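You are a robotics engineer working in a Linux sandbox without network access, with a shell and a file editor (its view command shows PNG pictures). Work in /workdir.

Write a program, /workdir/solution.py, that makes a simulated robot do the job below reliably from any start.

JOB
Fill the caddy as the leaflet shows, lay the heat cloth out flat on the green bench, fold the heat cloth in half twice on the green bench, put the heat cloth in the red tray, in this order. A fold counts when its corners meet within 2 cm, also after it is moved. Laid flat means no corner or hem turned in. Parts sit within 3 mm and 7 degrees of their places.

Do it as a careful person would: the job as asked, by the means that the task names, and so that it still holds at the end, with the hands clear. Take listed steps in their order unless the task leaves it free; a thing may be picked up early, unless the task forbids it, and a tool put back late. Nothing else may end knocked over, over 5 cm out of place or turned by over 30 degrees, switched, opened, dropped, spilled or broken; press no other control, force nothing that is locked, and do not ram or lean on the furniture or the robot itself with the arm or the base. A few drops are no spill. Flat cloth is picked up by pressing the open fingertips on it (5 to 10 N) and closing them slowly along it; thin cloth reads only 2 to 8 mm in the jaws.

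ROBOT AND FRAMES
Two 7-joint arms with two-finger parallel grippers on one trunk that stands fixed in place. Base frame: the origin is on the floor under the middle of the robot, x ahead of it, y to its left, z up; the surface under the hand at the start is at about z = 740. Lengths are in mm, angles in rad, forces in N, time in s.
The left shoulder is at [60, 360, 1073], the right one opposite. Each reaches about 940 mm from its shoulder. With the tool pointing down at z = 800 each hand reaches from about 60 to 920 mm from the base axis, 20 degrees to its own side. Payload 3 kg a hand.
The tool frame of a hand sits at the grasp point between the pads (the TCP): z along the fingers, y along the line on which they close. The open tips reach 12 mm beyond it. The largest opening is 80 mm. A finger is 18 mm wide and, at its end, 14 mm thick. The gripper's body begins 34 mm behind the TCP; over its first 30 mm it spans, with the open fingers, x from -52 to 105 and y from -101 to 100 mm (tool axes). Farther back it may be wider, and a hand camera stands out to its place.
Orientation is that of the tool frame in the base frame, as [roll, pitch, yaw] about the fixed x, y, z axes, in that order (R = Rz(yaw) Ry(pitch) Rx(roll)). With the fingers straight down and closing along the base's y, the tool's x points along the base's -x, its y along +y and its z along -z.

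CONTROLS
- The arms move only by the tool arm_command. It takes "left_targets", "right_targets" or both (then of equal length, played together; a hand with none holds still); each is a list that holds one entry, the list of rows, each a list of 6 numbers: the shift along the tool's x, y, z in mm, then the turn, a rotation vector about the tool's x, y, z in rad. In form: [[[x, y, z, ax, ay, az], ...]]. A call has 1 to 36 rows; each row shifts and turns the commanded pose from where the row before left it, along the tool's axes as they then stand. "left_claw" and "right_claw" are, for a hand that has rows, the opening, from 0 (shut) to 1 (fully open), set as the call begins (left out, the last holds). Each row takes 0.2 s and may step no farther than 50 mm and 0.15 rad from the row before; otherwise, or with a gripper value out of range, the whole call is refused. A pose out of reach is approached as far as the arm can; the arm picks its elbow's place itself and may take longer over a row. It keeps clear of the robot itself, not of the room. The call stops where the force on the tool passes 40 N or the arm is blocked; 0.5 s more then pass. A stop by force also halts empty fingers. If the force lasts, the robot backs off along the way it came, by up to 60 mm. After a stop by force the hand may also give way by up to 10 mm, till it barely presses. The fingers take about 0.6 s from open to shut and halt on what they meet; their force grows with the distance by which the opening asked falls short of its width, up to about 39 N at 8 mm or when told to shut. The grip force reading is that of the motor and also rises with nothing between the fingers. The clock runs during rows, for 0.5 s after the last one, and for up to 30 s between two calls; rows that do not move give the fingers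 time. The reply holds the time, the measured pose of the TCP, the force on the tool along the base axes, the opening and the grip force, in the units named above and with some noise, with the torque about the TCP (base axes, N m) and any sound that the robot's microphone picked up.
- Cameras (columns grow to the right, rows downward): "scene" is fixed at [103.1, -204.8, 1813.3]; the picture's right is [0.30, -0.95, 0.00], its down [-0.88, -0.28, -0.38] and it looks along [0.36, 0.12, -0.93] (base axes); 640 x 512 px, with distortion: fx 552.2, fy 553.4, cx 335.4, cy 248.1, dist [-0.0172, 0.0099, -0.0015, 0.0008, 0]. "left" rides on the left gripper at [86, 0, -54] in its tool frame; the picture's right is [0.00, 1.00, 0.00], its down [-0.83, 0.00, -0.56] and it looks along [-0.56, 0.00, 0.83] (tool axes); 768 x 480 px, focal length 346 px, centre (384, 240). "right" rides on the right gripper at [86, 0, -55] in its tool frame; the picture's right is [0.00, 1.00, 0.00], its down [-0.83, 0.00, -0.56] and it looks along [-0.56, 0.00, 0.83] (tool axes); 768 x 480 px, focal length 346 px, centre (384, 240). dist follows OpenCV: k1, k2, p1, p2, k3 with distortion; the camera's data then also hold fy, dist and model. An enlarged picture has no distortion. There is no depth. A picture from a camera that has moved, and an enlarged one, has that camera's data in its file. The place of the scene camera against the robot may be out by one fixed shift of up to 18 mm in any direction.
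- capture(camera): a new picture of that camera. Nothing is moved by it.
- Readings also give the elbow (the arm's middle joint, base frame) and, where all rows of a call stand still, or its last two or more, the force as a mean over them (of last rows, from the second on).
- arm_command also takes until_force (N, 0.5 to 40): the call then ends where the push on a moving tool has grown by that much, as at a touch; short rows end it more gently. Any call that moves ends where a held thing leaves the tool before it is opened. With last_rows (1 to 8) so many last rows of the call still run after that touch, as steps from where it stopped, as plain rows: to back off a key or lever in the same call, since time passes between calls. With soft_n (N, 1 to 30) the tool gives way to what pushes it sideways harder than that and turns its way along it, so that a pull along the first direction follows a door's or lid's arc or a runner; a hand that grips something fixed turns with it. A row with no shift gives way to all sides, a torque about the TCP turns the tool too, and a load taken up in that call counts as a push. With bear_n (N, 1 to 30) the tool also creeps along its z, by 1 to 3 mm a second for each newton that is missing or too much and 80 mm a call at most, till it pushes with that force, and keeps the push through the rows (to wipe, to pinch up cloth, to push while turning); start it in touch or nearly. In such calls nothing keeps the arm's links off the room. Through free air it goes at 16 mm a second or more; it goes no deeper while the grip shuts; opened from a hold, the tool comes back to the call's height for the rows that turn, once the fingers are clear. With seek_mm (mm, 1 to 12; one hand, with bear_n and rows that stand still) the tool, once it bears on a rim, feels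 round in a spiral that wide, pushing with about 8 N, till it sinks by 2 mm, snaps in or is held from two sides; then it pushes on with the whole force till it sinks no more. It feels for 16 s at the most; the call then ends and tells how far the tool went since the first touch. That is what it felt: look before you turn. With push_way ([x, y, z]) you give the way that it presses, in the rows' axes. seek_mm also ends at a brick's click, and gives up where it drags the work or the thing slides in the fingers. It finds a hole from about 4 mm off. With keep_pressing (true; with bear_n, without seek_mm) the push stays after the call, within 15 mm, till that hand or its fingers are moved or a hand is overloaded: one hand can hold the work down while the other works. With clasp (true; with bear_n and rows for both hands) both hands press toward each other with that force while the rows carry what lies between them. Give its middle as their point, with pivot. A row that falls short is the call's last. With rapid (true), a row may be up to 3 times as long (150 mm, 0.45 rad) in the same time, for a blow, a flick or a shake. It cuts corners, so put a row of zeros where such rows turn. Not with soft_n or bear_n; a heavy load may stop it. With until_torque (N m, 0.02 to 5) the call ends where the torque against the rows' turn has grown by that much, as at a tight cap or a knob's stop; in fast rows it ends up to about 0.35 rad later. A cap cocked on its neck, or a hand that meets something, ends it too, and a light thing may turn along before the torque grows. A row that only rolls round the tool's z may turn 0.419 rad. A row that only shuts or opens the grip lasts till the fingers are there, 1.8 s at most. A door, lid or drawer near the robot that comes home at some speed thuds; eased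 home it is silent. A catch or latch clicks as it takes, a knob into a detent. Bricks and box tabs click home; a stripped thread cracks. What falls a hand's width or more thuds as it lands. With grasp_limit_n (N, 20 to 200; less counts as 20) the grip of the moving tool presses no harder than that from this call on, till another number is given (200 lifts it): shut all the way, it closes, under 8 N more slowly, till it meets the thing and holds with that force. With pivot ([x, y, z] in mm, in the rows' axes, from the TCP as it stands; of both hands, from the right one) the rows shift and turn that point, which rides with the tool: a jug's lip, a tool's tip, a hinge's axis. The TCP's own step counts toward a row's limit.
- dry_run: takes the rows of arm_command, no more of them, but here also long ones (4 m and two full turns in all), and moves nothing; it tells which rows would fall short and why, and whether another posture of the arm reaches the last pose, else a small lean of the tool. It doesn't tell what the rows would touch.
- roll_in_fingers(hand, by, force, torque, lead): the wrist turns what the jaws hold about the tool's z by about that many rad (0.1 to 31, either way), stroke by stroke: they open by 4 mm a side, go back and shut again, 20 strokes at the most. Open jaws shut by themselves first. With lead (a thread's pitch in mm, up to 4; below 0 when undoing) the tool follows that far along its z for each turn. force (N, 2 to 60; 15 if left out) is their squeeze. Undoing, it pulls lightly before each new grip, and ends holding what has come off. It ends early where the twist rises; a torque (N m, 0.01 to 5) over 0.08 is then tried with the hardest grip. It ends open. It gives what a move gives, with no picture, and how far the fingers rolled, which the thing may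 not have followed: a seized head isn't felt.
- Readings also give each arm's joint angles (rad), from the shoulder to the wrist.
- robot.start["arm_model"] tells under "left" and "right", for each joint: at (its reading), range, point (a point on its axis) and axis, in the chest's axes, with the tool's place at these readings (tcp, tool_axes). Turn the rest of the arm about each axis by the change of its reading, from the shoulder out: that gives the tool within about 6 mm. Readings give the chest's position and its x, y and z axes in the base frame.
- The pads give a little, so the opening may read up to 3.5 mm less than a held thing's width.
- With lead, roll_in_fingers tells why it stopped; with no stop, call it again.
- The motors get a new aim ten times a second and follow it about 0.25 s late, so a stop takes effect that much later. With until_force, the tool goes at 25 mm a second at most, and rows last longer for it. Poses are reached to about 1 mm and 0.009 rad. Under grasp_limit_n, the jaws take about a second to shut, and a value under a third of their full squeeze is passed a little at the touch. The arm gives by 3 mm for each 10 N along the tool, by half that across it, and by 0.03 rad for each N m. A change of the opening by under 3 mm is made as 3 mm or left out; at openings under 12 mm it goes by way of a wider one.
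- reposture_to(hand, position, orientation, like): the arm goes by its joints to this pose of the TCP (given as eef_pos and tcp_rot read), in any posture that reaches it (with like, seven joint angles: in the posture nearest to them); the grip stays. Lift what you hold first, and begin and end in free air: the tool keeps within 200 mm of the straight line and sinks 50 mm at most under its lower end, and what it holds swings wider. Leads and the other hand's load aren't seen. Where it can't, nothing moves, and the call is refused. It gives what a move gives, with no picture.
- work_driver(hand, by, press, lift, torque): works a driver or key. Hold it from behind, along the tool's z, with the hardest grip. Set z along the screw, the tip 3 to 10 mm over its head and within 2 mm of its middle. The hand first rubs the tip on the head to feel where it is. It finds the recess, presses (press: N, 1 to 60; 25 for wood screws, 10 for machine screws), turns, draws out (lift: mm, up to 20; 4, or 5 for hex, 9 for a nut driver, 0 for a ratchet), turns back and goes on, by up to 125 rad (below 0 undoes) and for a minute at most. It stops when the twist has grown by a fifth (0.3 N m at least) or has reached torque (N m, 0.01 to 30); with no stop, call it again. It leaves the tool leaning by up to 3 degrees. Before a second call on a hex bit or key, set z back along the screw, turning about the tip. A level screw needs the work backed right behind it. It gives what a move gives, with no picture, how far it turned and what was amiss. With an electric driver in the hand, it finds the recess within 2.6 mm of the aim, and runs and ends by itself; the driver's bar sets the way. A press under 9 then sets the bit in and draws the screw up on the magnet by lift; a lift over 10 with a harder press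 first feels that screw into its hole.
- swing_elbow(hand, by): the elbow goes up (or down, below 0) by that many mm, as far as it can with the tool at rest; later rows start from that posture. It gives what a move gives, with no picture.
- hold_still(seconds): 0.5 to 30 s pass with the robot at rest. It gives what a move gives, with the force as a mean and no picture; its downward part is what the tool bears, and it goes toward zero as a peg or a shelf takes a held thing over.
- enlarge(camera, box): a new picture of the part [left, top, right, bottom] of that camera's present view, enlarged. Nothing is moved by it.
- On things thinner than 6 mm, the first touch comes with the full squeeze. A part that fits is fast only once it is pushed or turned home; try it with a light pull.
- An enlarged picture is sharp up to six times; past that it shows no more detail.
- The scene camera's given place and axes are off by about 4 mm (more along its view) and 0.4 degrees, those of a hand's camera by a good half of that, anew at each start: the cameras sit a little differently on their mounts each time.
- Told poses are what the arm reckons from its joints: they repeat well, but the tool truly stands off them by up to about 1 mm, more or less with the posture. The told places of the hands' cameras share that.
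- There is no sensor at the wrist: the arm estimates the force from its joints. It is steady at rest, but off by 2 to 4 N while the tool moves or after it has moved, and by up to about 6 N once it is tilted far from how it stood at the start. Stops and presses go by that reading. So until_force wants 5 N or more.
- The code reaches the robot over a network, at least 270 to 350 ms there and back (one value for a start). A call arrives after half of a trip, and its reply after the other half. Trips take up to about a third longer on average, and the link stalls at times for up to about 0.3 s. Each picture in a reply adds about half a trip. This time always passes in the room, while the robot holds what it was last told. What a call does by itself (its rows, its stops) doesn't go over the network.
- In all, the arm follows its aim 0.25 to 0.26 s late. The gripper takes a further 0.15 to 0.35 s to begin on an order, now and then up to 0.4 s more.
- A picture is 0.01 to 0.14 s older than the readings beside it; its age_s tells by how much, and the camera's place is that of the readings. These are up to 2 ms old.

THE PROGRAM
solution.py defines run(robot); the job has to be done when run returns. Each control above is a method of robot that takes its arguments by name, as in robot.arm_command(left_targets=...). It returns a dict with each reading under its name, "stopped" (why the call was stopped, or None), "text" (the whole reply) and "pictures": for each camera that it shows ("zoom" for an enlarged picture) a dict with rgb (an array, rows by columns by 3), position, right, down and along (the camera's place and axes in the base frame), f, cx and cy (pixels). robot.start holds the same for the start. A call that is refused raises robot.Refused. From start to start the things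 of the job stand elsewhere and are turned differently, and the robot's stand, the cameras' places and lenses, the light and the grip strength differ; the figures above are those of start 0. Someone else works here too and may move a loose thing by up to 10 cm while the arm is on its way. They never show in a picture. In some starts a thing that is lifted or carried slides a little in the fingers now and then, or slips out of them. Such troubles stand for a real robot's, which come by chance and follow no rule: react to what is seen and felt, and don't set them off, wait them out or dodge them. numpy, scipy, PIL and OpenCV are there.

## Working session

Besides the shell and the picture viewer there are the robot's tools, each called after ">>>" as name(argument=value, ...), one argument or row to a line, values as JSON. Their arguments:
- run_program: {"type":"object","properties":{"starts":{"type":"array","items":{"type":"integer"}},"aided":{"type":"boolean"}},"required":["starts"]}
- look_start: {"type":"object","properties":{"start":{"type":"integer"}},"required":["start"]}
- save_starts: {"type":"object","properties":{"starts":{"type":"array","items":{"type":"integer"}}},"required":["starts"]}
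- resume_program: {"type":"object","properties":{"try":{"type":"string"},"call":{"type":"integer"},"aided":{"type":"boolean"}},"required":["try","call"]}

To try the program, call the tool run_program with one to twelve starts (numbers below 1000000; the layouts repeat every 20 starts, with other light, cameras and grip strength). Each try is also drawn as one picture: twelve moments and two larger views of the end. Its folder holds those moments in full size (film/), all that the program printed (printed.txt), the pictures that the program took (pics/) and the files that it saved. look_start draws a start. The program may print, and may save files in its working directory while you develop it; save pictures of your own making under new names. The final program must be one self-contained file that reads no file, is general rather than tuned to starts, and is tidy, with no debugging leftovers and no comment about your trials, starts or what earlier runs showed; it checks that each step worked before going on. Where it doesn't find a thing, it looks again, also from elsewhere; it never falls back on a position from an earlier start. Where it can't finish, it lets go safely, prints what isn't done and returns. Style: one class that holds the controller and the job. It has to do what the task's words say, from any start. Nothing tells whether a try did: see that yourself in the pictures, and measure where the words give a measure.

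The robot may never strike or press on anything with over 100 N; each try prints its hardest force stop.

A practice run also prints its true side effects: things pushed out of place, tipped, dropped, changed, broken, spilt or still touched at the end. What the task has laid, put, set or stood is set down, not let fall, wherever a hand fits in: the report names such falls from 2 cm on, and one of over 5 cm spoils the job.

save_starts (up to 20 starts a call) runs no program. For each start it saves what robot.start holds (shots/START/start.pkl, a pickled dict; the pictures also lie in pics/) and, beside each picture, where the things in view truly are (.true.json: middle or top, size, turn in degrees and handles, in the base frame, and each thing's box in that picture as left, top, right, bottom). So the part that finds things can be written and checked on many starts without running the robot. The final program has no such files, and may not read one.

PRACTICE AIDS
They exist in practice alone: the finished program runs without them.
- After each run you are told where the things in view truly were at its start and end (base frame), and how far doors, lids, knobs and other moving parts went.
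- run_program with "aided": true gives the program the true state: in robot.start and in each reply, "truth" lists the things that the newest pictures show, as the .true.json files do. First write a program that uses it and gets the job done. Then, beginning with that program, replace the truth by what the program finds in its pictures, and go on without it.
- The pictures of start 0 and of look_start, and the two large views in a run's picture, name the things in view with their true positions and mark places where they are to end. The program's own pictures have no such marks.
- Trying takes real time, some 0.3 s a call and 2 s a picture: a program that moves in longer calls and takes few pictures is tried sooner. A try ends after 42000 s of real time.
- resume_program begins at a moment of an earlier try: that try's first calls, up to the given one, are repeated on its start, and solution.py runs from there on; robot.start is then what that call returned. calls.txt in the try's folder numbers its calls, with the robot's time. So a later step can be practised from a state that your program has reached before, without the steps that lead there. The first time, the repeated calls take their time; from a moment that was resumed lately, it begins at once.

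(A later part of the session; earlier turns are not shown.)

>>> run_program(
  starts=[240,243,247,250,253,255,260,263,267,270,273,275],
  aided=true,
)

```text
start 240: the program ran to its end; ended at 1186 s after 504 calls; force stops 0; side effects: none; picture: runs/144_start240/film.png
truly, at the start (base frame, mm): wooden caddy middle [434.0, 250.0, 757.0], turned 25.0 degrees; green stringer tube middle [587.0, 342.0, 797.0], turned -82.0 degrees; red stringer tube middle [608.0, 216.0, 797.0], turned -75.0 degrees; blue stringer tube middle [428.0, 53.0, 797.0], turned -102.0 degrees; black stringer tube middle [591.0, 126.0, 797.0], turned -124.0 degrees; short candle middle [283.0, 350.0, 779.0], turned -97.0 degrees; short candle middle [257.0, 141.0, 779.0], turned -62.0 degrees; candle block middle [532.0, 37.0, 765.0], turned -132.0 degrees; glue bottle middle [347.0, -111.0, 784.0], turned 85.0 degrees; heat cloth middle [491.0, -115.0, 759.0], its own corners [[451.0, -11.0, 741.0], [424.0, -156.0, 753.0], [492.0, -268.0, 753.0], [606.0, -71.0, 741.0]], 37% lying open; green bench top [570.0, -107.0, 740.0], turned 90.0 degrees; kit tray top [440.0, -485.0, 744.0], turned -90.0 degrees; leaflet middle [771.0, 85.0, 873.0], turned -80.0 degrees; red tray middle [440.0, -485.0, 755.0], turned -90.0 degrees
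truly, at the end (base frame, mm): wooden caddy middle [432.0, 248.0, 757.0], turned 25.0 degrees; green stringer tube middle [478.0, 299.0, 805.0], turned -82.0 degrees; red stringer tube middle [363.0, 247.0, 805.0], turned -75.0 degrees; blue stringer tube middle [439.0, 282.0, 805.0], turned -104.0 degrees; black stringer tube middle [401.0, 265.0, 805.0], turned -124.0 degrees; short candle middle [426.0, 215.0, 787.0], turned -126.0 degrees; short candle middle [390.0, 197.0, 787.0], turned -65.0 degrees; candle block middle [461.0, 230.0, 773.0], turned -155.0 degrees; glue bottle middle [498.0, 247.0, 792.0], turned 85.0 degrees; heat cloth middle [481.0, -195.0, 742.0], its own corners [[270.0, -106.0, 750.0], [579.0, 19.0, 741.0], [688.0, -300.0, 741.0], [397.0, -374.0, 741.0]], 96% lying open; green bench top [570.0, -107.0, 740.0], turned 90.0 degrees; kit tray top [440.0, -490.0, 744.0], turned -90.0 degrees; red tray middle [440.0, -490.0, 755.0], turned -90.0 degrees

start 243: the program ran to its end; ended at 1221 s after 499 calls; force stops 1, the hardest at 49 N; side effects: none; picture: runs/144_start243/film.png
truly, at the start (base frame, mm): wooden caddy middle [455.0, 296.0, 757.0], turned -107.0 degrees; green stringer tube middle [437.0, 440.0, 797.0], turned -109.0 degrees; red stringer tube middle [579.0, 364.0, 797.0], turned -104.0 degrees; blue stringer tube middle [564.0, 216.0, 797.0], turned -107.0 degrees; black stringer tube middle [669.0, 171.0, 797.0], turned -62.0 degrees; short candle middle [345.0, 414.0, 779.0], turned -54.0 degrees; short candle middle [426.0, 501.0, 779.0], turned -60.0 degrees; candle block middle [261.0, 315.0, 765.0], turned -32.0 degrees; glue bottle middle [310.0, 159.0, 784.0], turned 168.0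 degrees; heat cloth middle [496.0, 13.0, 762.0], its own corners [[455.0, 98.0, 749.0], [431.0, -33.0, 743.0], [518.0, -133.0, 741.0], [519.0, 81.0, 741.0]], 29% lying open; green bench top [570.0, 43.0, 740.0], turned 90.0 degrees; kit tray top [440.0, -335.0, 744.0], turned -90.0 degrees; leaflet middle [713.0, 423.0, 873.0], turned -91.0 degrees; red tray middle [440.0, -335.0, 755.0], turned -90.0 degrees
truly, at the end (base frame, mm): wooden caddy middle [455.0, 297.0, 757.0], turned -108.0 degrees; green stringer tube middle [463.0, 228.0, 805.0], turned -116.0 degrees; red stringer tube middle [500.0, 349.0, 805.0], turned -106.0 degrees; blue stringer tube middle [475.0, 269.0, 805.0], turned -109.0 degrees; black stringer tube middle [488.0, 309.0, 805.0], turned -65.0 degrees; short candle middle [446.0, 363.0, 787.0], turned 24.0 degrees; short candle middle [434.0, 324.0, 787.0], turned -95.0 degrees; candle block middle [423.0, 288.0, 773.0], turned -107.0 degrees; glue bottle middle [411.0, 249.0, 792.0], turned 151.0 degrees; heat cloth middle [449.0, -344.0, 748.0], its own corners [[538.0, -275.0, 759.0], [531.0, -269.0, 756.0], [540.0, -274.0, 750.0], [542.0, -280.0, 750.0]], 27% lying open; green bench top [570.0, 43.0, 740.0], turned 90.0 degrees; kit tray top [441.0, -335.0, 744.0], turned -90.0 degrees; red tray middle [441.0, -335.0, 755.0], turned -90.0 degrees; leaflet middle [713.0, 423.0, 873.0], turned -91.0 degrees

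start 247: the program ran to its end; ended at 1391 s after 549 calls; force stops 0; side effects: none; picture: runs/144_start247/film.png
truly, at the start (base frame, mm): wooden caddy middle [425.0, 160.0, 757.0], turned -64.0 degrees; green stringer tube middle [485.0, 374.0, 797.0], turned -62.0 degrees; red stringer tube middle [593.0, 285.0, 797.0], turned -114.0 degrees; blue stringer tube middle [574.0, 229.0, 797.0], turned -60.0 degrees; black stringer tube middle [553.0, 113.0, 797.0], turned -92.0 degrees; short candle middle [424.0, 359.0, 779.0], turned -79.0 degrees; short candle middle [279.0, 314.0, 779.0], turned -125.0 degrees; candle block middle [618.0, 75.0, 765.0], turned 82.0 degrees; glue bottle middle [507.0, 304.0, 784.0], turned 15.0 degrees; heat cloth middle [498.0, -114.0, 763.0], its own corners [[503.0, -33.0, 741.0], [423.0, -134.0, 741.0], [492.0, -257.0, 741.0], [569.0, -38.0, 741.0]], 26% lying open; green bench top [570.0, -57.0, 740.0], turned 90.0 degrees; kit tray top [440.0, -435.0, 744.0], turned -90.0 degrees; leaflet middle [774.0, 292.0, 873.0], turned -85.0 degrees; red tray middle [440.0, -435.0, 755.0], turned -90.0 degrees
truly, at the end (base frame, mm): wooden caddy middle [422.0, 164.0, 757.0], turned -65.0 degrees; green stringer tube middle [475.0, 119.0, 805.0], turned -63.0 degrees; red stringer tube middle [420.0, 232.0, 805.0], turned -114.0 degrees; blue stringer tube middle [456.0, 157.0, 805.0], turned -60.0 degrees; black stringer tube middle [438.0, 194.0, 805.0], turned -92.0 degrees; short candle middle [389.0, 170.0, 787.0], turned -119.0 degrees; short candle middle [371.0, 206.0, 787.0], turned 140.0 degrees; candle block middle [405.0, 134.0, 773.0], turned 116.0 degrees; glue bottle middle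 [421.0, 98.0, 792.0], turned 15.0 degrees; heat cloth middle [536.0, -200.0, 750.0], its own corners [[531.0, -134.0, 741.0], [686.0, -263.0, 741.0], [484.0, -77.0, 767.0], [366.0, -205.0, 741.0]], 42% lying open; green bench top [570.0, -57.0, 740.0], turned 90.0 degrees; kit tray top [441.0, -435.0, 744.0], turned -90.0 degrees; red tray middle [441.0, -435.0, 755.0], turned -90.0 degrees; leaflet middle [774.0, 292.0, 873.0], turned -85.0 degrees

start 250: the program ran to its end; ended at 1291 s after 524 calls; force stops 0; side effects: none; picture: runs/144_start250/film.png
truly, at the start (base frame, mm): wooden caddy middle [469.0, 394.0, 757.0], turned 88.0 degrees; green stringer tube middle [564.0, 405.0, 797.0], turned -91.0 degrees; red stringer tube middle [566.0, 348.0, 797.0], turned -87.0 degrees; blue stringer tube middle [515.0, 185.0, 797.0], turned -56.0 degrees; black stringer tube middle [507.0, 238.0, 797.0], turned -64.0 degrees; short candle middle [290.0, 386.0, 779.0], turned -112.0 degrees; short candle middle [366.0, 433.0, 779.0], turned -116.0 degrees; candle block middle [412.0, 204.0, 765.0], turned -146.0 degrees; glue bottle middle [269.0, 276.0, 784.0], turned 101.0 degrees; heat cloth middle [508.0, -64.0, 759.0], its own corners [[496.0, -2.0, 741.0], [446.0, -122.0, 747.0], [509.0, -206.0, 741.0], [565.0, 8.0, 741.0]], 30% lying open; green bench top [570.0, -7.0, 740.0], turned 90.0 degrees; kit tray top [440.0, -385.0, 744.0], turned -90.0 degrees; leaflet middle [708.0, 362.0, 873.0], turned -87.0 degrees; red tray middle [440.0, -385.0, 755.0], turned -90.0 degrees
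truly, at the end (base frame, mm): wooden caddy middle [471.0, 389.0, 757.0], turned 85.0 degrees; green stringer tube middle [447.0, 454.0, 805.0], turned -96.0 degrees; red stringer tube middle [437.0, 328.0, 805.0], turned -92.0 degrees; blue stringer tube middle [444.0, 412.0, 805.0], turned -62.0 degrees; black stringer tube middle [441.0, 370.0, 805.0], turned -69.0 degrees; short candle middle [493.0, 327.0, 787.0], turned -116.0 degrees; short candle middle [496.0, 368.0, 787.0], turned -121.0 degrees; candle block middle [500.0, 406.0, 773.0], turned 175.0 degrees; glue bottle middle [504.0, 446.0, 792.0], turned 143.0 degrees; heat cloth middle [595.0, -107.0, 751.0], its own corners [[407.0, -196.0, 741.0], [507.0, -150.0, 778.0], [705.0, -4.0, 741.0], [600.0, -36.0, 741.0]], 34% lying open; green bench top [570.0, -7.0, 740.0], turned 90.0 degrees; kit tray top [441.0, -387.0, 744.0], turned -90.0 degrees; red tray middle [441.0, -387.0, 755.0], turned -90.0 degrees; leaflet middle [708.0, 362.0, 873.0], turned -87.0 degrees

start 253: the program ran to its end; ended at 1222 s after 497 calls; force stops 0; side effects: none; picture: runs/144_start253/film.png
truly, at the start (base frame, mm): wooden caddy middle [434.0, 157.0, 757.0], turned -64.0 degrees; green stringer tube middle [513.0, 323.0, 797.0], turned -61.0 degrees; red stringer tube middle [577.0, 330.0, 797.0], turned -77.0 degrees; blue stringer tube middle [555.0, 254.0, 797.0], turned -76.0 degrees; black stringer tube middle [595.0, 169.0, 797.0], turned -117.0 degrees; short candle middle [292.0, 378.0, 779.0], turned -63.0 degrees; short candle middle [433.0, 374.0, 779.0], turned -110.0 degrees; candle block middle [311.0, 76.0, 765.0], turned -175.0 degrees; glue bottle middle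 [300.0, 159.0, 784.0], turned -57.0 degrees; heat cloth middle [472.0, -73.0, 758.0], its own corners [[408.0, 42.0, 742.0], [391.0, -91.0, 744.0], [483.0, -220.0, 741.0], [561.0, 18.0, 741.0]], 36% lying open; green bench top [570.0, -57.0, 740.0], turned 90.0 degrees; kit tray top [440.0, -435.0, 744.0], turned -90.0 degrees; leaflet middle [757.0, 215.0, 873.0], turned -94.0 degrees; red tray middle [440.0, -435.0, 755.0], turned -90.0 degrees
truly, at the end (base frame, mm): wooden caddy middle [431.0, 158.0, 757.0], turned -64.0 degrees; green stringer tube middle [484.0, 114.0, 805.0], turned -61.0 degrees; red stringer tube middle [429.0, 227.0, 805.0], turned -78.0 degrees; blue stringer tube middle [465.0, 152.0, 805.0], turned -75.0 degrees; black stringer tube middle [446.0, 190.0, 805.0], turned -118.0 degrees; short candle middle [380.0, 200.0, 787.0], turned -159.0 degrees; short candle middle [398.0, 163.0, 787.0], turned -105.0 degrees; candle block middle [415.0, 129.0, 773.0], turned 116.0 degrees; glue bottle middle [432.0, 93.0, 792.0], turned -54.0 degrees; heat cloth middle [483.0, -158.0, 749.0], its own corners [[452.0, -117.0, 741.0], [254.0, -162.0, 741.0], [494.0, -105.0, 741.0], [707.0, -198.0, 741.0]], 62% lying open; green bench top [570.0, -57.0, 740.0], turned 90.0 degrees; kit tray top [440.0, -434.0, 744.0], turned -90.0 degrees; red tray middle [440.0, -434.0, 755.0], turned -90.0 degrees; leaflet middle [757.0, 215.0, 873.0], turned -94.0 degrees

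start 255: the program ran to its end; ended at 1214 s after 492 calls; force stops 1, the hardest at 64 N; side effects: none; picture: runs/144_start255/film.png
truly, at the start (base frame, mm): wooden caddy middle [396.0, 235.0, 757.0], turned -165.0 degrees; green stringer tube middle [642.0, 458.0, 797.0], turned -66.0 degrees; red stringer tube middle [553.0, 395.0, 797.0], turned -90.0 degrees; blue stringer tube middle [550.0, 313.0, 797.0], turned -81.0 degrees; black stringer tube middle [554.0, 252.0, 797.0], turned -112.0 degrees; short candle middle [328.0, 518.0, 779.0], turned -118.0 degrees; short candle middle [266.0, 372.0, 779.0], turned -93.0 degrees; candle block middle [417.0, 360.0, 765.0], turned -73.0 degrees; glue bottle middle [415.0, 455.0, 784.0], turned -114.0 degrees; heat cloth middle [448.0, 10.0, 760.0], its own corners [[416.0, 89.0, 767.0], [362.0, -9.0, 745.0], [439.0, -132.0, 741.0], [575.0, 84.0, 741.0]], 34% lying open; green bench top [570.0, 43.0, 740.0], turned 90.0 degrees; kit tray top [440.0, -335.0, 744.0], turned -90.0 degrees; red tray middle [440.0, -335.0, 755.0], turned -90.0 degrees; leaflet middle [773.0, 340.0, 873.0], turned -91.0 degrees
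truly, at the end (base frame, mm): wooden caddy middle [398.0, 229.0, 757.0], turned -165.0 degrees; green stringer tube middle [344.0, 185.0, 805.0], turned -67.0 degrees; red stringer tube middle [466.0, 218.0, 805.0], turned -89.0 degrees; blue stringer tube middle [385.0, 196.0, 805.0], turned -77.0 degrees; black stringer tube middle [426.0, 207.0, 805.0], turned -110.0 degrees; short candle middle [448.0, 271.0, 787.0], turned -123.0 degrees; short candle middle [409.0, 260.0, 787.0], turned 5.0 degrees; candle block middle [372.0, 251.0, 773.0], turned -75.0 degrees; glue bottle middle [332.0, 240.0, 792.0], turned -111.0 degrees; heat cloth middle [456.0, 0.0, 742.0], its own corners [[363.0, -208.0, 741.0], [658.0, -100.0, 744.0], [553.0, 212.0, 741.0], [336.0, 48.0, 741.0]], 94% lying open; green bench top [570.0, 43.0, 740.0], turned 90.0 degrees; kit tray top [442.0, -335.0, 744.0], turned -90.0 degrees; red tray middle [442.0, -335.0, 755.0], turned -90.0 degrees; leaflet middle [773.0, 340.0, 873.0], turned -91.0 degrees

start 260: the program ran to its end; ended at 1216 s after 518 calls; force stops 1, the hardest at 40 N; side effects: none; picture: runs/144_start260/film.png
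truly, at the start (base frame, mm): wooden caddy middle [434.0, 250.0, 757.0], turned 25.0 degrees; green stringer tube middle [587.0, 342.0, 797.0], turned -83.0 degrees; red stringer tube middle [608.0, 216.0, 797.0], turned -75.0 degrees; blue stringer tube middle [428.0, 53.0, 797.0], turned -102.0 degrees; black stringer tube middle [591.0, 126.0, 797.0], turned -124.0 degrees; short candle middle [283.0, 350.0, 779.0], turned -97.0 degrees; short candle middle [257.0, 141.0, 779.0], turned -62.0 degrees; candle block middle [532.0, 37.0, 765.0], turned -132.0 degrees; glue bottle middle [347.0, -111.0, 784.0], turned 85.0 degrees; heat cloth middle [491.0, -115.0, 759.0], its own corners [[451.0, -11.0, 741.0], [424.0, -156.0, 753.0], [492.0, -268.0, 753.0], [606.0, -71.0, 741.0]], 37% lying open; green bench top [570.0, -107.0, 740.0], turned 90.0 degrees; kit tray top [440.0, -485.0, 744.0], turned -90.0 degrees; leaflet middle [771.0, 85.0, 873.0], turned -80.0 degrees; red tray middle [440.0, -485.0, 755.0], turned -90.0 degrees
truly, at the end (base frame, mm): wooden caddy middle [430.0, 245.0, 757.0], turned 21.0 degrees; green stringer tube middle [479.0, 295.0, 805.0], turned -84.0 degrees; red stringer tube middle [361.0, 249.0, 805.0], turned -80.0 degrees; blue stringer tube middle [440.0, 279.0, 805.0], turned -107.0 degrees; black stringer tube middle [400.0, 263.0, 805.0], turned -128.0 degrees; short candle middle [423.0, 211.0, 787.0], turned -127.0 degrees; short candle middle [384.0, 197.0, 787.0], turned -68.0 degrees; candle block middle [459.0, 226.0, 773.0], turned -159.0 degrees; glue bottle middle [496.0, 239.0, 792.0], turned 86.0 degrees; heat cloth middle [489.0, -183.0, 742.0], its own corners [[599.0, 22.0, 746.0], [689.0, -293.0,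 756.0], [379.0, -369.0, 741.0], [290.0, -76.0, 753.0]], 98% lying open; green bench top [570.0, -107.0, 740.0], turned 90.0 degrees; kit tray top [441.0, -485.0, 744.0], turned -90.0 degrees; red tray middle [441.0, -485.0, 755.0], turned -90.0 degrees

start 263: the program ran to its end; ended at 1259 s after 519 calls; force stops 3, the hardest at 77 N; side effects: none; picture: runs/144_start263/film.png
truly, at the start (base frame, mm): wooden caddy middle [455.0, 296.0, 757.0], turned -107.0 degrees; green stringer tube middle [437.0, 440.0, 797.0], turned -109.0 degrees; red stringer tube middle [579.0, 364.0, 797.0], turned -104.0 degrees; blue stringer tube middle [564.0, 216.0, 797.0], turned -107.0 degrees; black stringer tube middle [669.0, 171.0, 797.0], turned -62.0 degrees; short candle middle [345.0, 414.0, 779.0], turned -54.0 degrees; short candle middle [426.0, 501.0, 779.0], turned -60.0 degrees; candle block middle [261.0, 315.0, 765.0], turned -32.0 degrees; glue bottle middle [310.0, 159.0, 784.0], turned 168.0 degrees; heat cloth middle [496.0, 13.0, 762.0], its own corners [[455.0, 98.0, 749.0], [431.0, -33.0, 743.0], [518.0, -133.0, 741.0], [519.0, 81.0, 741.0]], 29% lying open; green bench top [570.0, 43.0, 740.0], turned 90.0 degrees; kit tray top [440.0, -335.0, 744.0], turned -90.0 degrees; leaflet middle [713.0, 423.0, 873.0], turned -91.0 degrees; red tray middle [440.0, -335.0, 755.0], turned -90.0 degrees
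truly, at the end (base frame, mm): wooden caddy middle [459.0, 302.0, 757.0], turned -109.0 degrees; green stringer tube middle [464.0, 233.0, 805.0], turned -109.0 degrees; red stringer tube middle [507.0, 352.0, 805.0], turned -108.0 degrees; blue stringer tube middle [478.0, 273.0, 805.0], turned -111.0 degrees; black stringer tube middle [492.0, 312.0, 805.0], turned -69.0 degrees; short candle middle [452.0, 368.0, 787.0], turned 24.0 degrees; short candle middle [439.0, 329.0, 787.0], turned -90.0 degrees; candle block middle [426.0, 294.0, 773.0], turned -109.0 degrees; glue bottle middle [412.0, 255.0, 792.0], turned 154.0 degrees; heat cloth middle [532.0, -43.0, 741.0], its own corners [[684.0, -223.0, 741.0], [353.0, -192.0, 744.0], [381.0, 131.0, 743.0], [708.0, 109.0, 745.0]], 99% lying open; green bench top [570.0, 43.0, 740.0], turned 90.0 degrees; kit tray top [441.0, -339.0, 744.0], turned -90.0 degrees; red tray middle [441.0, -339.0, 755.0], turned -90.0 degrees; leaflet middle [713.0, 423.0, 873.0], turned -91.0 degrees

start 267: the program ran to its end; ended at 1194 s after 508 calls; force stops 0; side effects: none; picture: runs/144_start267/film.png
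truly, at the start (base frame, mm): wooden caddy middle [425.0, 160.0, 757.0], turned -64.0 degrees; green stringer tube middle [485.0, 374.0, 797.0], turned -62.0 degrees; red stringer tube middle [593.0, 285.0, 797.0], turned -114.0 degrees; blue stringer tube middle [574.0, 229.0, 797.0], turned -60.0 degrees; black stringer tube middle [553.0, 113.0, 797.0], turned -92.0 degrees; short candle middle [424.0, 359.0, 779.0], turned -79.0 degrees; short candle middle [279.0, 314.0, 779.0], turned -125.0 degrees; candle block middle [618.0, 75.0, 765.0], turned 82.0 degrees; glue bottle middle [507.0, 304.0, 784.0], turned 15.0 degrees; heat cloth middle [498.0, -114.0, 763.0], its own corners [[503.0, -33.0, 741.0], [423.0, -134.0, 741.0], [492.0, -257.0, 741.0], [569.0, -38.0, 741.0]], 26% lying open; green bench top [570.0, -57.0, 740.0], turned 90.0 degrees; leaflet middle [774.0, 292.0, 873.0], turned -85.0 degrees; red tray middle [440.0, -435.0, 755.0], turned -90.0 degrees
truly, at the end (base frame, mm): wooden caddy middle [427.0, 164.0, 757.0], turned -65.0 degrees; green stringer tube middle [479.0, 118.0, 805.0], turned -62.0 degrees; red stringer tube middle [426.0, 233.0, 805.0], turned -111.0 degrees; blue stringer tube middle [462.0, 156.0, 805.0], turned -60.0 degrees; black stringer tube middle [444.0, 195.0, 805.0], turned -93.0 degrees; short candle middle [395.0, 169.0, 787.0], turned -78.0 degrees; short candle middle [377.0, 206.0, 787.0], turned 152.0 degrees; candle block middle [409.0, 135.0, 773.0], turned 115.0 degrees; glue bottle middle [428.0, 97.0, 792.0], turned 22.0 degrees; heat cloth middle [506.0, -159.0, 743.0], its own corners [[302.0, -56.0, 748.0], [619.0, 37.0, 751.0], [705.0, -274.0, 743.0], [421.0, -292.0, 746.0]], 92% lying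 open; green bench top [570.0, -57.0, 740.0], turned 90.0 degrees; kit tray top [440.0, -436.0, 744.0], turned -90.0 degrees; red tray middle [440.0, -436.0, 755.0], turned -90.0 degrees; leaflet middle [774.0, 292.0, 873.0], turned -85.0 degrees

start 270: the program ran to its end; ended at 1255 s after 508 calls; force stops 0; side effects: none; picture: runs/144_start270/film.png
truly, at the start (base frame, mm): wooden caddy middle [469.0, 394.0, 757.0], turned 88.0 degrees; green stringer tube middle [564.0, 405.0, 797.0], turned -91.0 degrees; red stringer tube middle [567.0, 348.0, 797.0], turned -87.0 degrees; blue stringer tube middle [515.0, 185.0, 797.0], turned -56.0 degrees; black stringer tube middle [507.0, 238.0, 797.0], turned -64.0 degrees; short candle middle [290.0, 385.0, 779.0], turned -112.0 degrees; short candle middle [366.0, 433.0, 779.0], turned -116.0 degrees; candle block middle [412.0, 204.0, 765.0], turned -146.0 degrees; glue bottle middle [269.0, 275.0, 784.0], turned 101.0 degrees; heat cloth middle [508.0, -64.0, 759.0], its own corners [[496.0, -3.0, 741.0], [446.0, -122.0, 747.0], [509.0, -206.0, 741.0], [565.0, 8.0, 741.0]], 30% lying open; green bench top [570.0, -7.0, 740.0], turned 90.0 degrees; kit tray top [440.0, -385.0, 744.0], turned -90.0 degrees; leaflet middle [709.0, 362.0, 873.0], turned -87.0 degrees
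truly, at the end (base frame, mm): wooden caddy middle [470.0, 367.0, 757.0], turned 87.0 degrees; green stringer tube middle [445.0, 432.0, 805.0], turned -68.0 degrees; red stringer tube middle [439.0, 305.0, 805.0], turned -88.0 degrees; blue stringer tube middle [443.0, 390.0, 805.0], turned -54.0 degrees; black stringer tube middle [441.0, 347.0, 805.0], turned -69.0 degrees; short candle middle [495.0, 305.0, 787.0], turned -117.0 degrees; short candle middle [497.0, 346.0, 787.0], turned 149.0 degrees; candle block middle [499.0, 384.0, 773.0], turned 177.0 degrees; glue bottle middle [501.0, 425.0, 792.0], turned 152.0 degrees; heat cloth middle [516.0, -38.0, 745.0], its own corners [[376.0, -214.0, 743.0], [702.0, -156.0, 741.0], [599.0, 99.0, 745.0], [418.0, 22.0, 741.0]], 75% lying open; green bench top [570.0, -7.0, 740.0], turned 90.0 degrees; kit tray top [441.0, -384.0, 744.0], turned -90.0 degrees; red tray middle [441.0, -384.0, 755.0], turned -90.0 degrees; leaflet middle [709.0, 362.0, 873.0], turned -87.0 degrees

start 273: the program ran to its end; ended at 1180 s after 467 calls; force stops 0; side effects: none; picture: runs/144_start273/film.png
truly, at the start (base frame, mm): wooden caddy middle [434.0, 157.0, 757.0], turned -64.0 degrees; green stringer tube middle [513.0, 323.0, 797.0], turned -61.0 degrees; red stringer tube middle [577.0, 330.0, 797.0], turned -77.0 degrees; blue stringer tube middle [555.0, 254.0, 797.0], turned -76.0 degrees; black stringer tube middle [595.0, 169.0, 797.0], turned -117.0 degrees; short candle middle [292.0, 378.0, 779.0], turned -63.0 degrees; short candle middle [433.0, 374.0, 779.0], turned -110.0 degrees; candle block middle [311.0, 76.0, 765.0], turned -175.0 degrees; glue bottle middle [300.0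, 159.0, 784.0], turned -57.0 degrees; heat cloth middle [472.0, -73.0, 758.0], its own corners [[408.0, 42.0, 742.0], [391.0, -91.0, 744.0], [483.0, -220.0, 741.0], [561.0, 18.0, 741.0]], 36% lying open; green bench top [570.0, -57.0, 740.0], turned 90.0 degrees; leaflet middle [757.0, 215.0, 873.0], turned -94.0 degrees; red tray middle [440.0, -435.0, 755.0], turned -90.0 degrees
truly, at the end (base frame, mm): wooden caddy middle [437.0, 151.0, 757.0], turned -66.0 degrees; green stringer tube middle [488.0, 105.0, 805.0], turned -64.0 degrees; red stringer tube middle [437.0, 220.0, 805.0], turned -79.0 degrees; blue stringer tube middle [471.0, 143.0, 805.0], turned -70.0 degrees; black stringer tube middle [454.0, 182.0, 805.0], turned -112.0 degrees; short candle middle [387.0, 195.0, 787.0], turned -156.0 degrees; short candle middle [403.0, 157.0, 787.0], turned -107.0 degrees; candle block middle [419.0, 123.0, 773.0], turned 114.0 degrees; glue bottle middle [436.0, 85.0, 792.0], turned -53.0 degrees; heat cloth middle [478.0, -175.0, 743.0], its own corners [[700.0, -255.0, 743.0], [417.0, -283.0, 750.0], [253.0, -108.0, 746.0], [555.0, 38.0, 743.0]], 92% lying open; green bench top [570.0, -57.0, 740.0], turned 90.0 degrees; kit tray top [441.0, -440.0, 744.0], turned -90.0 degrees; red tray middle [441.0, -440.0, 755.0], turned -90.0 degrees; leaflet middle [757.0, 215.0, 873.0], turned -94.0 degrees

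start 275: the program ran to its end; ended at 1191 s after 474 calls; force stops 0; side effects: none; picture: runs/144_start275/film.png
truly, at the start (base frame, mm): wooden caddy middle [396.0, 235.0, 757.0], turned -165.0 degrees; green stringer tube middle [642.0, 458.0, 797.0], turned -66.0 degrees; red stringer tube middle [553.0, 395.0, 797.0], turned -90.0 degrees; blue stringer tube middle [550.0, 313.0, 797.0], turned -81.0 degrees; black stringer tube middle [554.0, 253.0, 797.0], turned -112.0 degrees; short candle middle [328.0, 518.0, 779.0], turned -118.0 degrees; short candle middle [266.0, 372.0, 779.0], turned -93.0 degrees; candle block middle [416.0, 361.0, 765.0], turned -73.0 degrees; glue bottle middle [415.0, 455.0, 784.0], turned -114.0 degrees; heat cloth middle [448.0, 10.0, 760.0], its own corners [[416.0, 89.0, 767.0], [362.0, -9.0, 745.0], [439.0, -131.0, 741.0], [575.0, 85.0, 741.0]], 34% lying open; green bench top [570.0, 43.0, 740.0], turned 90.0 degrees; kit tray top [440.0, -335.0, 744.0], turned -90.0 degrees; leaflet middle [773.0, 340.0, 873.0], turned -91.0 degrees; red tray middle [440.0, -335.0, 755.0], turned -90.0 degrees
truly, at the end (base frame, mm): wooden caddy middle [402.0, 238.0, 757.0], turned -166.0 degrees; green stringer tube middle [347.0, 196.0, 805.0], turned -68.0 degrees; red stringer tube middle [470.0, 225.0, 805.0], turned -91.0 degrees; blue stringer tube middle [388.0, 206.0, 805.0], turned -80.0 degrees; black stringer tube middle [429.0, 215.0, 805.0], turned -112.0 degrees; short candle middle [453.0, 279.0, 787.0], turned -125.0 degrees; short candle middle [413.0, 270.0, 787.0], turned 1.0 degrees; candle block middle [378.0, 261.0, 773.0], turned -76.0 degrees; glue bottle middle [337.0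, 251.0, 792.0], turned -114.0 degrees; heat cloth middle [577.0, -12.0, 747.0], its own corners [[542.0, 124.0, 741.0], [534.0, 103.0, 742.0], [486.0, -85.0, 747.0], [475.0, -41.0, 745.0]], 30% lying open; green bench top [570.0, 43.0, 740.0], turned 90.0 degrees; kit tray top [440.0, -333.0, 744.0], turned -90.0 degrees; red tray middle [440.0, -333.0, 755.0], turned -90.0 degrees; leaflet middle [773.0, 340.0, 873.0], turned -91.0 degrees
```

```bash
cd /workdir; dev/S2.sh 144; for d in runs/144_start*; do echo "== ${d##*start}"; grep -E '\] (stack|soft|hung|fast|ragged|FOLDED)' $d/log.txt | cut -c1-170 | awk '{printf "%s%s", $0, ($2=="soft"||$2=="hung"||$2=="stack")?" ":"\n"}' | grep -v 'FOLDED 330' | awk '$2!="ragged"{print} $2=="ragged"{printf "   r%s=%s\n",$3,$NF}' | tr '\n' '~' | sed 's/~   r/ r/g' | tr '~' '\n'; done
```

```text
240 C272 |346: .4 hch hcc r H+12 Q-38 hh |918: .3 hch .6 hhc .9 hcc UNF dev time limit
243 !slip !slip !49N C480 |558: .3 hch .8 hcc !slip r H+11 Q+18 r Q+16 Q+17 DONE1216
247 C280 |355: hcc r r r r r hcc r r r r H+15 !stop Q-39 hc |1346: UNF dev time limit
250 C300 |376: .3 hch .8 hcc !stop !stop !stop hhh .7 .7 hcc r r r r H+5 Q-26 hh |1253: UNF dev time limit
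253 C274 |350: .4 hcc r r r r H+6 Q+17 r Q+16 !stop Q-26 .2 hh |1179: UNF dev time limit
255 C317 |392: .4 hcc r r r H+18 Q-39 hh |980: .4 hhc .4 hcc hhc UNF dev time limit
260 C313 |387: .4 hch .9 hcc r r r hcc r r H+15 hcc |1116: hcc UNF dev time limit
263 C345 |421: .3 hch .8 hcc .8 hcc r H-31 hhh |858: .4 hcc hch .6 hcc .7 hhc r !40N !77N !52N UNF the right hand cannot get to [ 694. -677.  830.]
267 C316 |392: hcc .3 hch .3 hhc .5 .5 hch .5 .5 hch .5 .5 hch hcc hhc .5 .5 hhc r !stop r UNF dev time limit
270 C403 |477: .3 hch hcc r r H+5 Q-49 hh |1072: .4 hcc .8 hhc UNF dev time limit
273 C341 |417: .4 hcc r H+9 .2 Q-44 .2 hh |896: .4 hcc hcc r r UNF dev time limit
275 C323 |400: .4 hcc hcc r r H+11 Q-25 hc |1031: hch .3 hhc UNF dev time limit
== 240
   r58=3.45 r59=10.65
[680] soft 5.7 7.1 [686] hung 5.7 7.8 [688] fast 4.2 26.9
[715] stack (160, 1) 45 [-30   0  13   0] [ 1  0 -5 -2] [2 0 0 5] 43 43 4.2 [721] ragged 60 [ 469. -107.] 110 23.93
[758] stack (160, 0) 45 [-27   0  13  -1] [ 1  0 -7 -2] [6 3 0 5] 42 41 3.9 [764] ragged 61 [ 469. -107.] 110 23.2
[777] soft 4.9 7.8 [782] hung 4.7 7.4 [789] fast 4.7 7.5
[816] stack (160, 1) 45 [-19   0  18  11] [-1  0 -8 -6] [2 6 0 5] 38 38 3.9 [822] ragged 62 [ 469. -107.] 110 24.2
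[851] FOLDED 165.0 False [134. 172. 181. 196.] [9.0] ([[0, 0, 3], [-31, 6, 5], [-37, 7, 0], [-18, 8, 6]], [38])
== 243
   r72=4.33 r73=2.38
[901] soft 5.7 4.4 [907] hung 5.7 4.2 [909] fast 4.3 25.1
[936] stack (160, 1) 45 [ -4   0   1 -15] [ 7  0 -6 20] [ 0  1 13 10] 30 30 3.4 [942] ragged 74 [476.  46.] 110 27.92
[980] stack (160, 0) 45 [-2  0  4 -3] [  2   0 -14  -1] [ 6  6 19 24] 22 18 3.4 [986] ragged 75 [476.  46.] 110 17.14
[999] soft 3.4 23.7 [1004] hung 3.4 23.5 [1006] fast 3.4 23.4
[1033] stack (160, 1) 45 [-3  0  4 -3] [  4   0 -14  -3] [ 7  6 15 19] 20 18 3.3 [1039] ragged 76 [476.  46.] 110 17.35
[1072] FOLDED 165.0 True [167. 170. 178. 179.] [17.0] ([[0, 0, 17], [-9, -8, 14], [-1, 2, 6], [2, 4, 6]], [18])
[1118] FOLDED 165.0 True [166. 170. 177. 180.] [15.0] ([[0, 0, 14], [-8, -7, 11], [0, 2, 4], [3, 3, 4]], [16]) r83=16.78
[1211] FOLDED 165.0 True [166. 167. 178. 180.] [19.0] ([[0, 0, 18], [-7, 6, 15], [2, 1, 9], [4, -5, 9]], [17]) r89=15.39
== 247
   r79=6.46 r80=6.72
[1117] soft 5.9 7.2 [1123] hung 5.9 6.8 [1124] fast 4.4 26.3
[1152] stack (160, 1) 45 [32  0 14 15] [-7  0  2 -4] [0 5 2 5] 33 33 4.4 [1158] ragged 81 [476. -83.] 110 24.86
[1196] stack (160, 0) 45 [28  0 10 12] [-8  0  1 -7] [0 6 2 4] 30 29 4.1 [1202] ragged 82 [476. -83.] 110 27.63
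[1215] soft 5.5 4.0 [1221] hung 5.5 3.6 [1222] fast 4.1 25.7
[1250] stack (160, 1) 45 [-19   0  15   3] [  8   0  -7 -12] [0 9 1 6] 38 38 3.7 [1256] ragged 83 [476. -83.] 110 31.99
[1287] FOLDED 165.0 False [146. 162. 175. 179.] [15.0] ([[0, 0, 0], [-30, -9, 6], [-39, -1, 1], [-22, 0, 9]], [39])
== 250
   r73=4.37 r74=3.96
[1024] soft 5.7 5.5 [1030] hung 5.7 5.7 [1031] fast 3.3 33.3
[1059] stack (160, 1) 45 [ 7  0  1 -1] [-2  0  2  2] [2 2 4 6] 10 9 3.0 [1064] ragged 75 [481.  -5.] 110 13.72
[1103] stack (160, 0) 45 [15  0 14 12] [ -8   0 -10  -9] [0 2 2 9] 17 17 2.7 [1108] ragged 76 [481.  -5.] 110 20.82
[1122] soft 4.8 0.8 [1128] hung 4.8 0.3 [1129] fast 3.0 33.0
[1156] stack (160, 1) 45 [10  0 18  6] [ -4   0 -18  -9] [ 1  1  0 11] 26 26 3.0 [1162] ragged 77 [481.  -5.] 110 27.72
[1195] FOLDED 165.0 False [166. 167. 175. 186.] [13.850006103515625] ([[0, 0, 1], [-23, -11, 0], [-8, -6, 10], [-11, 0, 1]], [26])
== 253
   r64=6.35 r65=5.06
[758] soft 5.9 6.2 [763] hung 5.9 6.0 [770] fast 5.9 6.0
[797] stack (160, 1) 45 [ 4  0 11  4] [-7  0 -4 -7] [0 0 2 8] 12 12 5.5 [803] ragged 66 [ 469. -101.] 115 13.18
[841] stack (160, 0) 45 [ 8  0 12  5] [-14   0  -6  -8] [2 0 4 8] 16 16 3.1 [847] ragged 67 [ 469. -101.] 115 27.01
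[864] soft 4.7 9.2 [870] hung 4.7 8.4 [876] fast 4.7 8.9
[904] stack (160, 1) 45 [10  0 14  5] [-8  0 -7 -8] [ 4  3  6 10] 16 16 4.7 [909] ragged 68 [ 469. -101.] 115 32.04
[940] FOLDED 165.0 True [162. 164. 174. 180.] [15.0] ([[0, 0, 5], [16, 2, 1], [4, -3, 3], [8, -4, 9]], [17])
[988] FOLDED 165.0 True [162. 164. 174. 179.] [15.0] ([[0, 0, 4], [16, 1, 1], [4, -3, 2], [7, -5, 9]], [16]) r75=21.64
[1093] FOLDED 165.0 False [161. 164. 172. 183.] [19.0] ([[0, 0, 11], [8, -16, 14], [13, -22, 6], [-5, -8, 19]], [26])
== 255
   r58=2.48 r59=5.61
[740] soft 4.6 11.6 [746] hung 4.6 11.9 [752] fast 4.6 12.0
[780] stack (160, 1) 45 [-3  0  6 -7] [11  0 -6 16] [1 2 3 8] 27 26 3.4 [786] ragged 60 [464.  -2.] 115 20.22
[823] stack (160, 0) 45 [ -5   0   6 -12] [  9   0 -10  19] [1 2 6 9] 34 34 3.4 [829] ragged 61 [464.  -2.] 115 27.96
[842] soft 4.8 2.3 [848] hung 4.8 2.6 [850] fast 3.4 36.7
[877] stack (160, 1) 45 [ -8   0   4 -18] [10  0 -9 21] [3 3 8 8] 37 37 3.1 [883] ragged 62 [464.  -2.] 115 31.24
[917] FOLDED 165.0 False [163. 165. 182. 191.] [9.0] ([[0, 0, 5], [-31, -23, 7], [-23, -16, 2], [-12, -10, 3]], [39])
== 260
   r73=11.59 r74=2.95
== 263
== 267
== 270
   r69=9.78 r70=6.32
[874] stack (160, 0) 45 [-14   0   7   6] [ 8  0 -4 -2] [0 7 5 7] 25 24 3.7 [880] ragged 71 [476.  -2.] 110 28.95
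[892] soft 5.4 3.3 [898] hung 5.4 2.7 [899] fast 3.4 35.8
[927] stack (160, 1) 45 [-20   0  14  10] [ 10   0 -13 -10] [1 8 2 4] 41 41 3.1 [932] ragged 72 [476.  -2.] 110 5.69
[970] stack (160, 0) 45 [-25   0  15   8] [ 12   0 -11  -7] [3 7 3 5] 46 46 3.1 [976] ragged 73 [476.  -2.] 110 11.23
[1007] FOLDED 165.0 False [153. 163. 173. 175.] [11.0] ([[0, 0, 2], [-42, -5, 5], [-48, -7, 3], [-31, -1, 7]], [49])
== 273
   r52=5.22 r53=8.42
[692] stack (160, 0) 45 [-11   0  22  16] [ 1  0 -5 -9] [0 0 0 4] 34 34 4.2 [697] ragged 54 [ 469. -107.] 115 0.48
[710] soft 5.5 3.7 [716] hung 5.2 3.3 [722] fast 5.2 2.8
[750] stack (160, 1) 45 [-35   0  15   9] [-4  0 -1 -5] [0 1 1 3] 50 50 3.8 [756] ragged 55 [ 469. -107.] 115 0.25
[795] stack (160, 0) 45 [-24   0  20  18] [-3  0 -3 -6] [1 4 0 2] 45 45 3.6 [801] ragged 56 [ 469. -107.] 115 0.26
[833] FOLDED 165.0 False [139. 160. 172. 193.] [11.0] ([[0, 0, 0], [20, -2, 4], [43, -11, 1], [1, -3, 2]], [44])
== 275
   r64=4.2 r65=4.27
[835] stack (160, 0) 45 [  4   0  -1 -16] [ 3  0 13 21] [0 2 5 3] 27 27 3.7 [841] ragged 66 [460.  -8.] 120 27.18
[854] soft 5.5 4.0 [860] hung 5.5 3.8 [866] fast 5.5 3.9
[892] stack (160, 1) 45 [  1   0  -3 -11] [ 5  0 13 18] [1 3 9 9] 22 21 3.5 [898] ragged 67 [460.  -8.] 120 15.6
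[936] stack (160, 0) 45 [10  0  1 -6] [ 0  0  9 15] [1 2 6 8] 23 22 3.3 [941] ragged 68 [460.  -8.] 120 22.04
[976] FOLDED 165.0 False [165. 167. 171. 185.] [9.0] ([[0, 0, 7], [-10, -5, 5], [-10, -13, 2], [-20, -13, 1]], [25])
```

```bash
cd /workdir; python - <<'E'
import cv2,glob,numpy as np
im=cv2.imread('runs/144_start250/film.png'); print(im.shape)
h,w=im.shape[:2]
cv2.imwrite('v/m.png',cv2.resize(im[int(h*0.55):],None,fx=0.8,fy=0.8,interpolation=cv2.INTER_AREA))
E
```

```text
(1000, 1280, 3)
```

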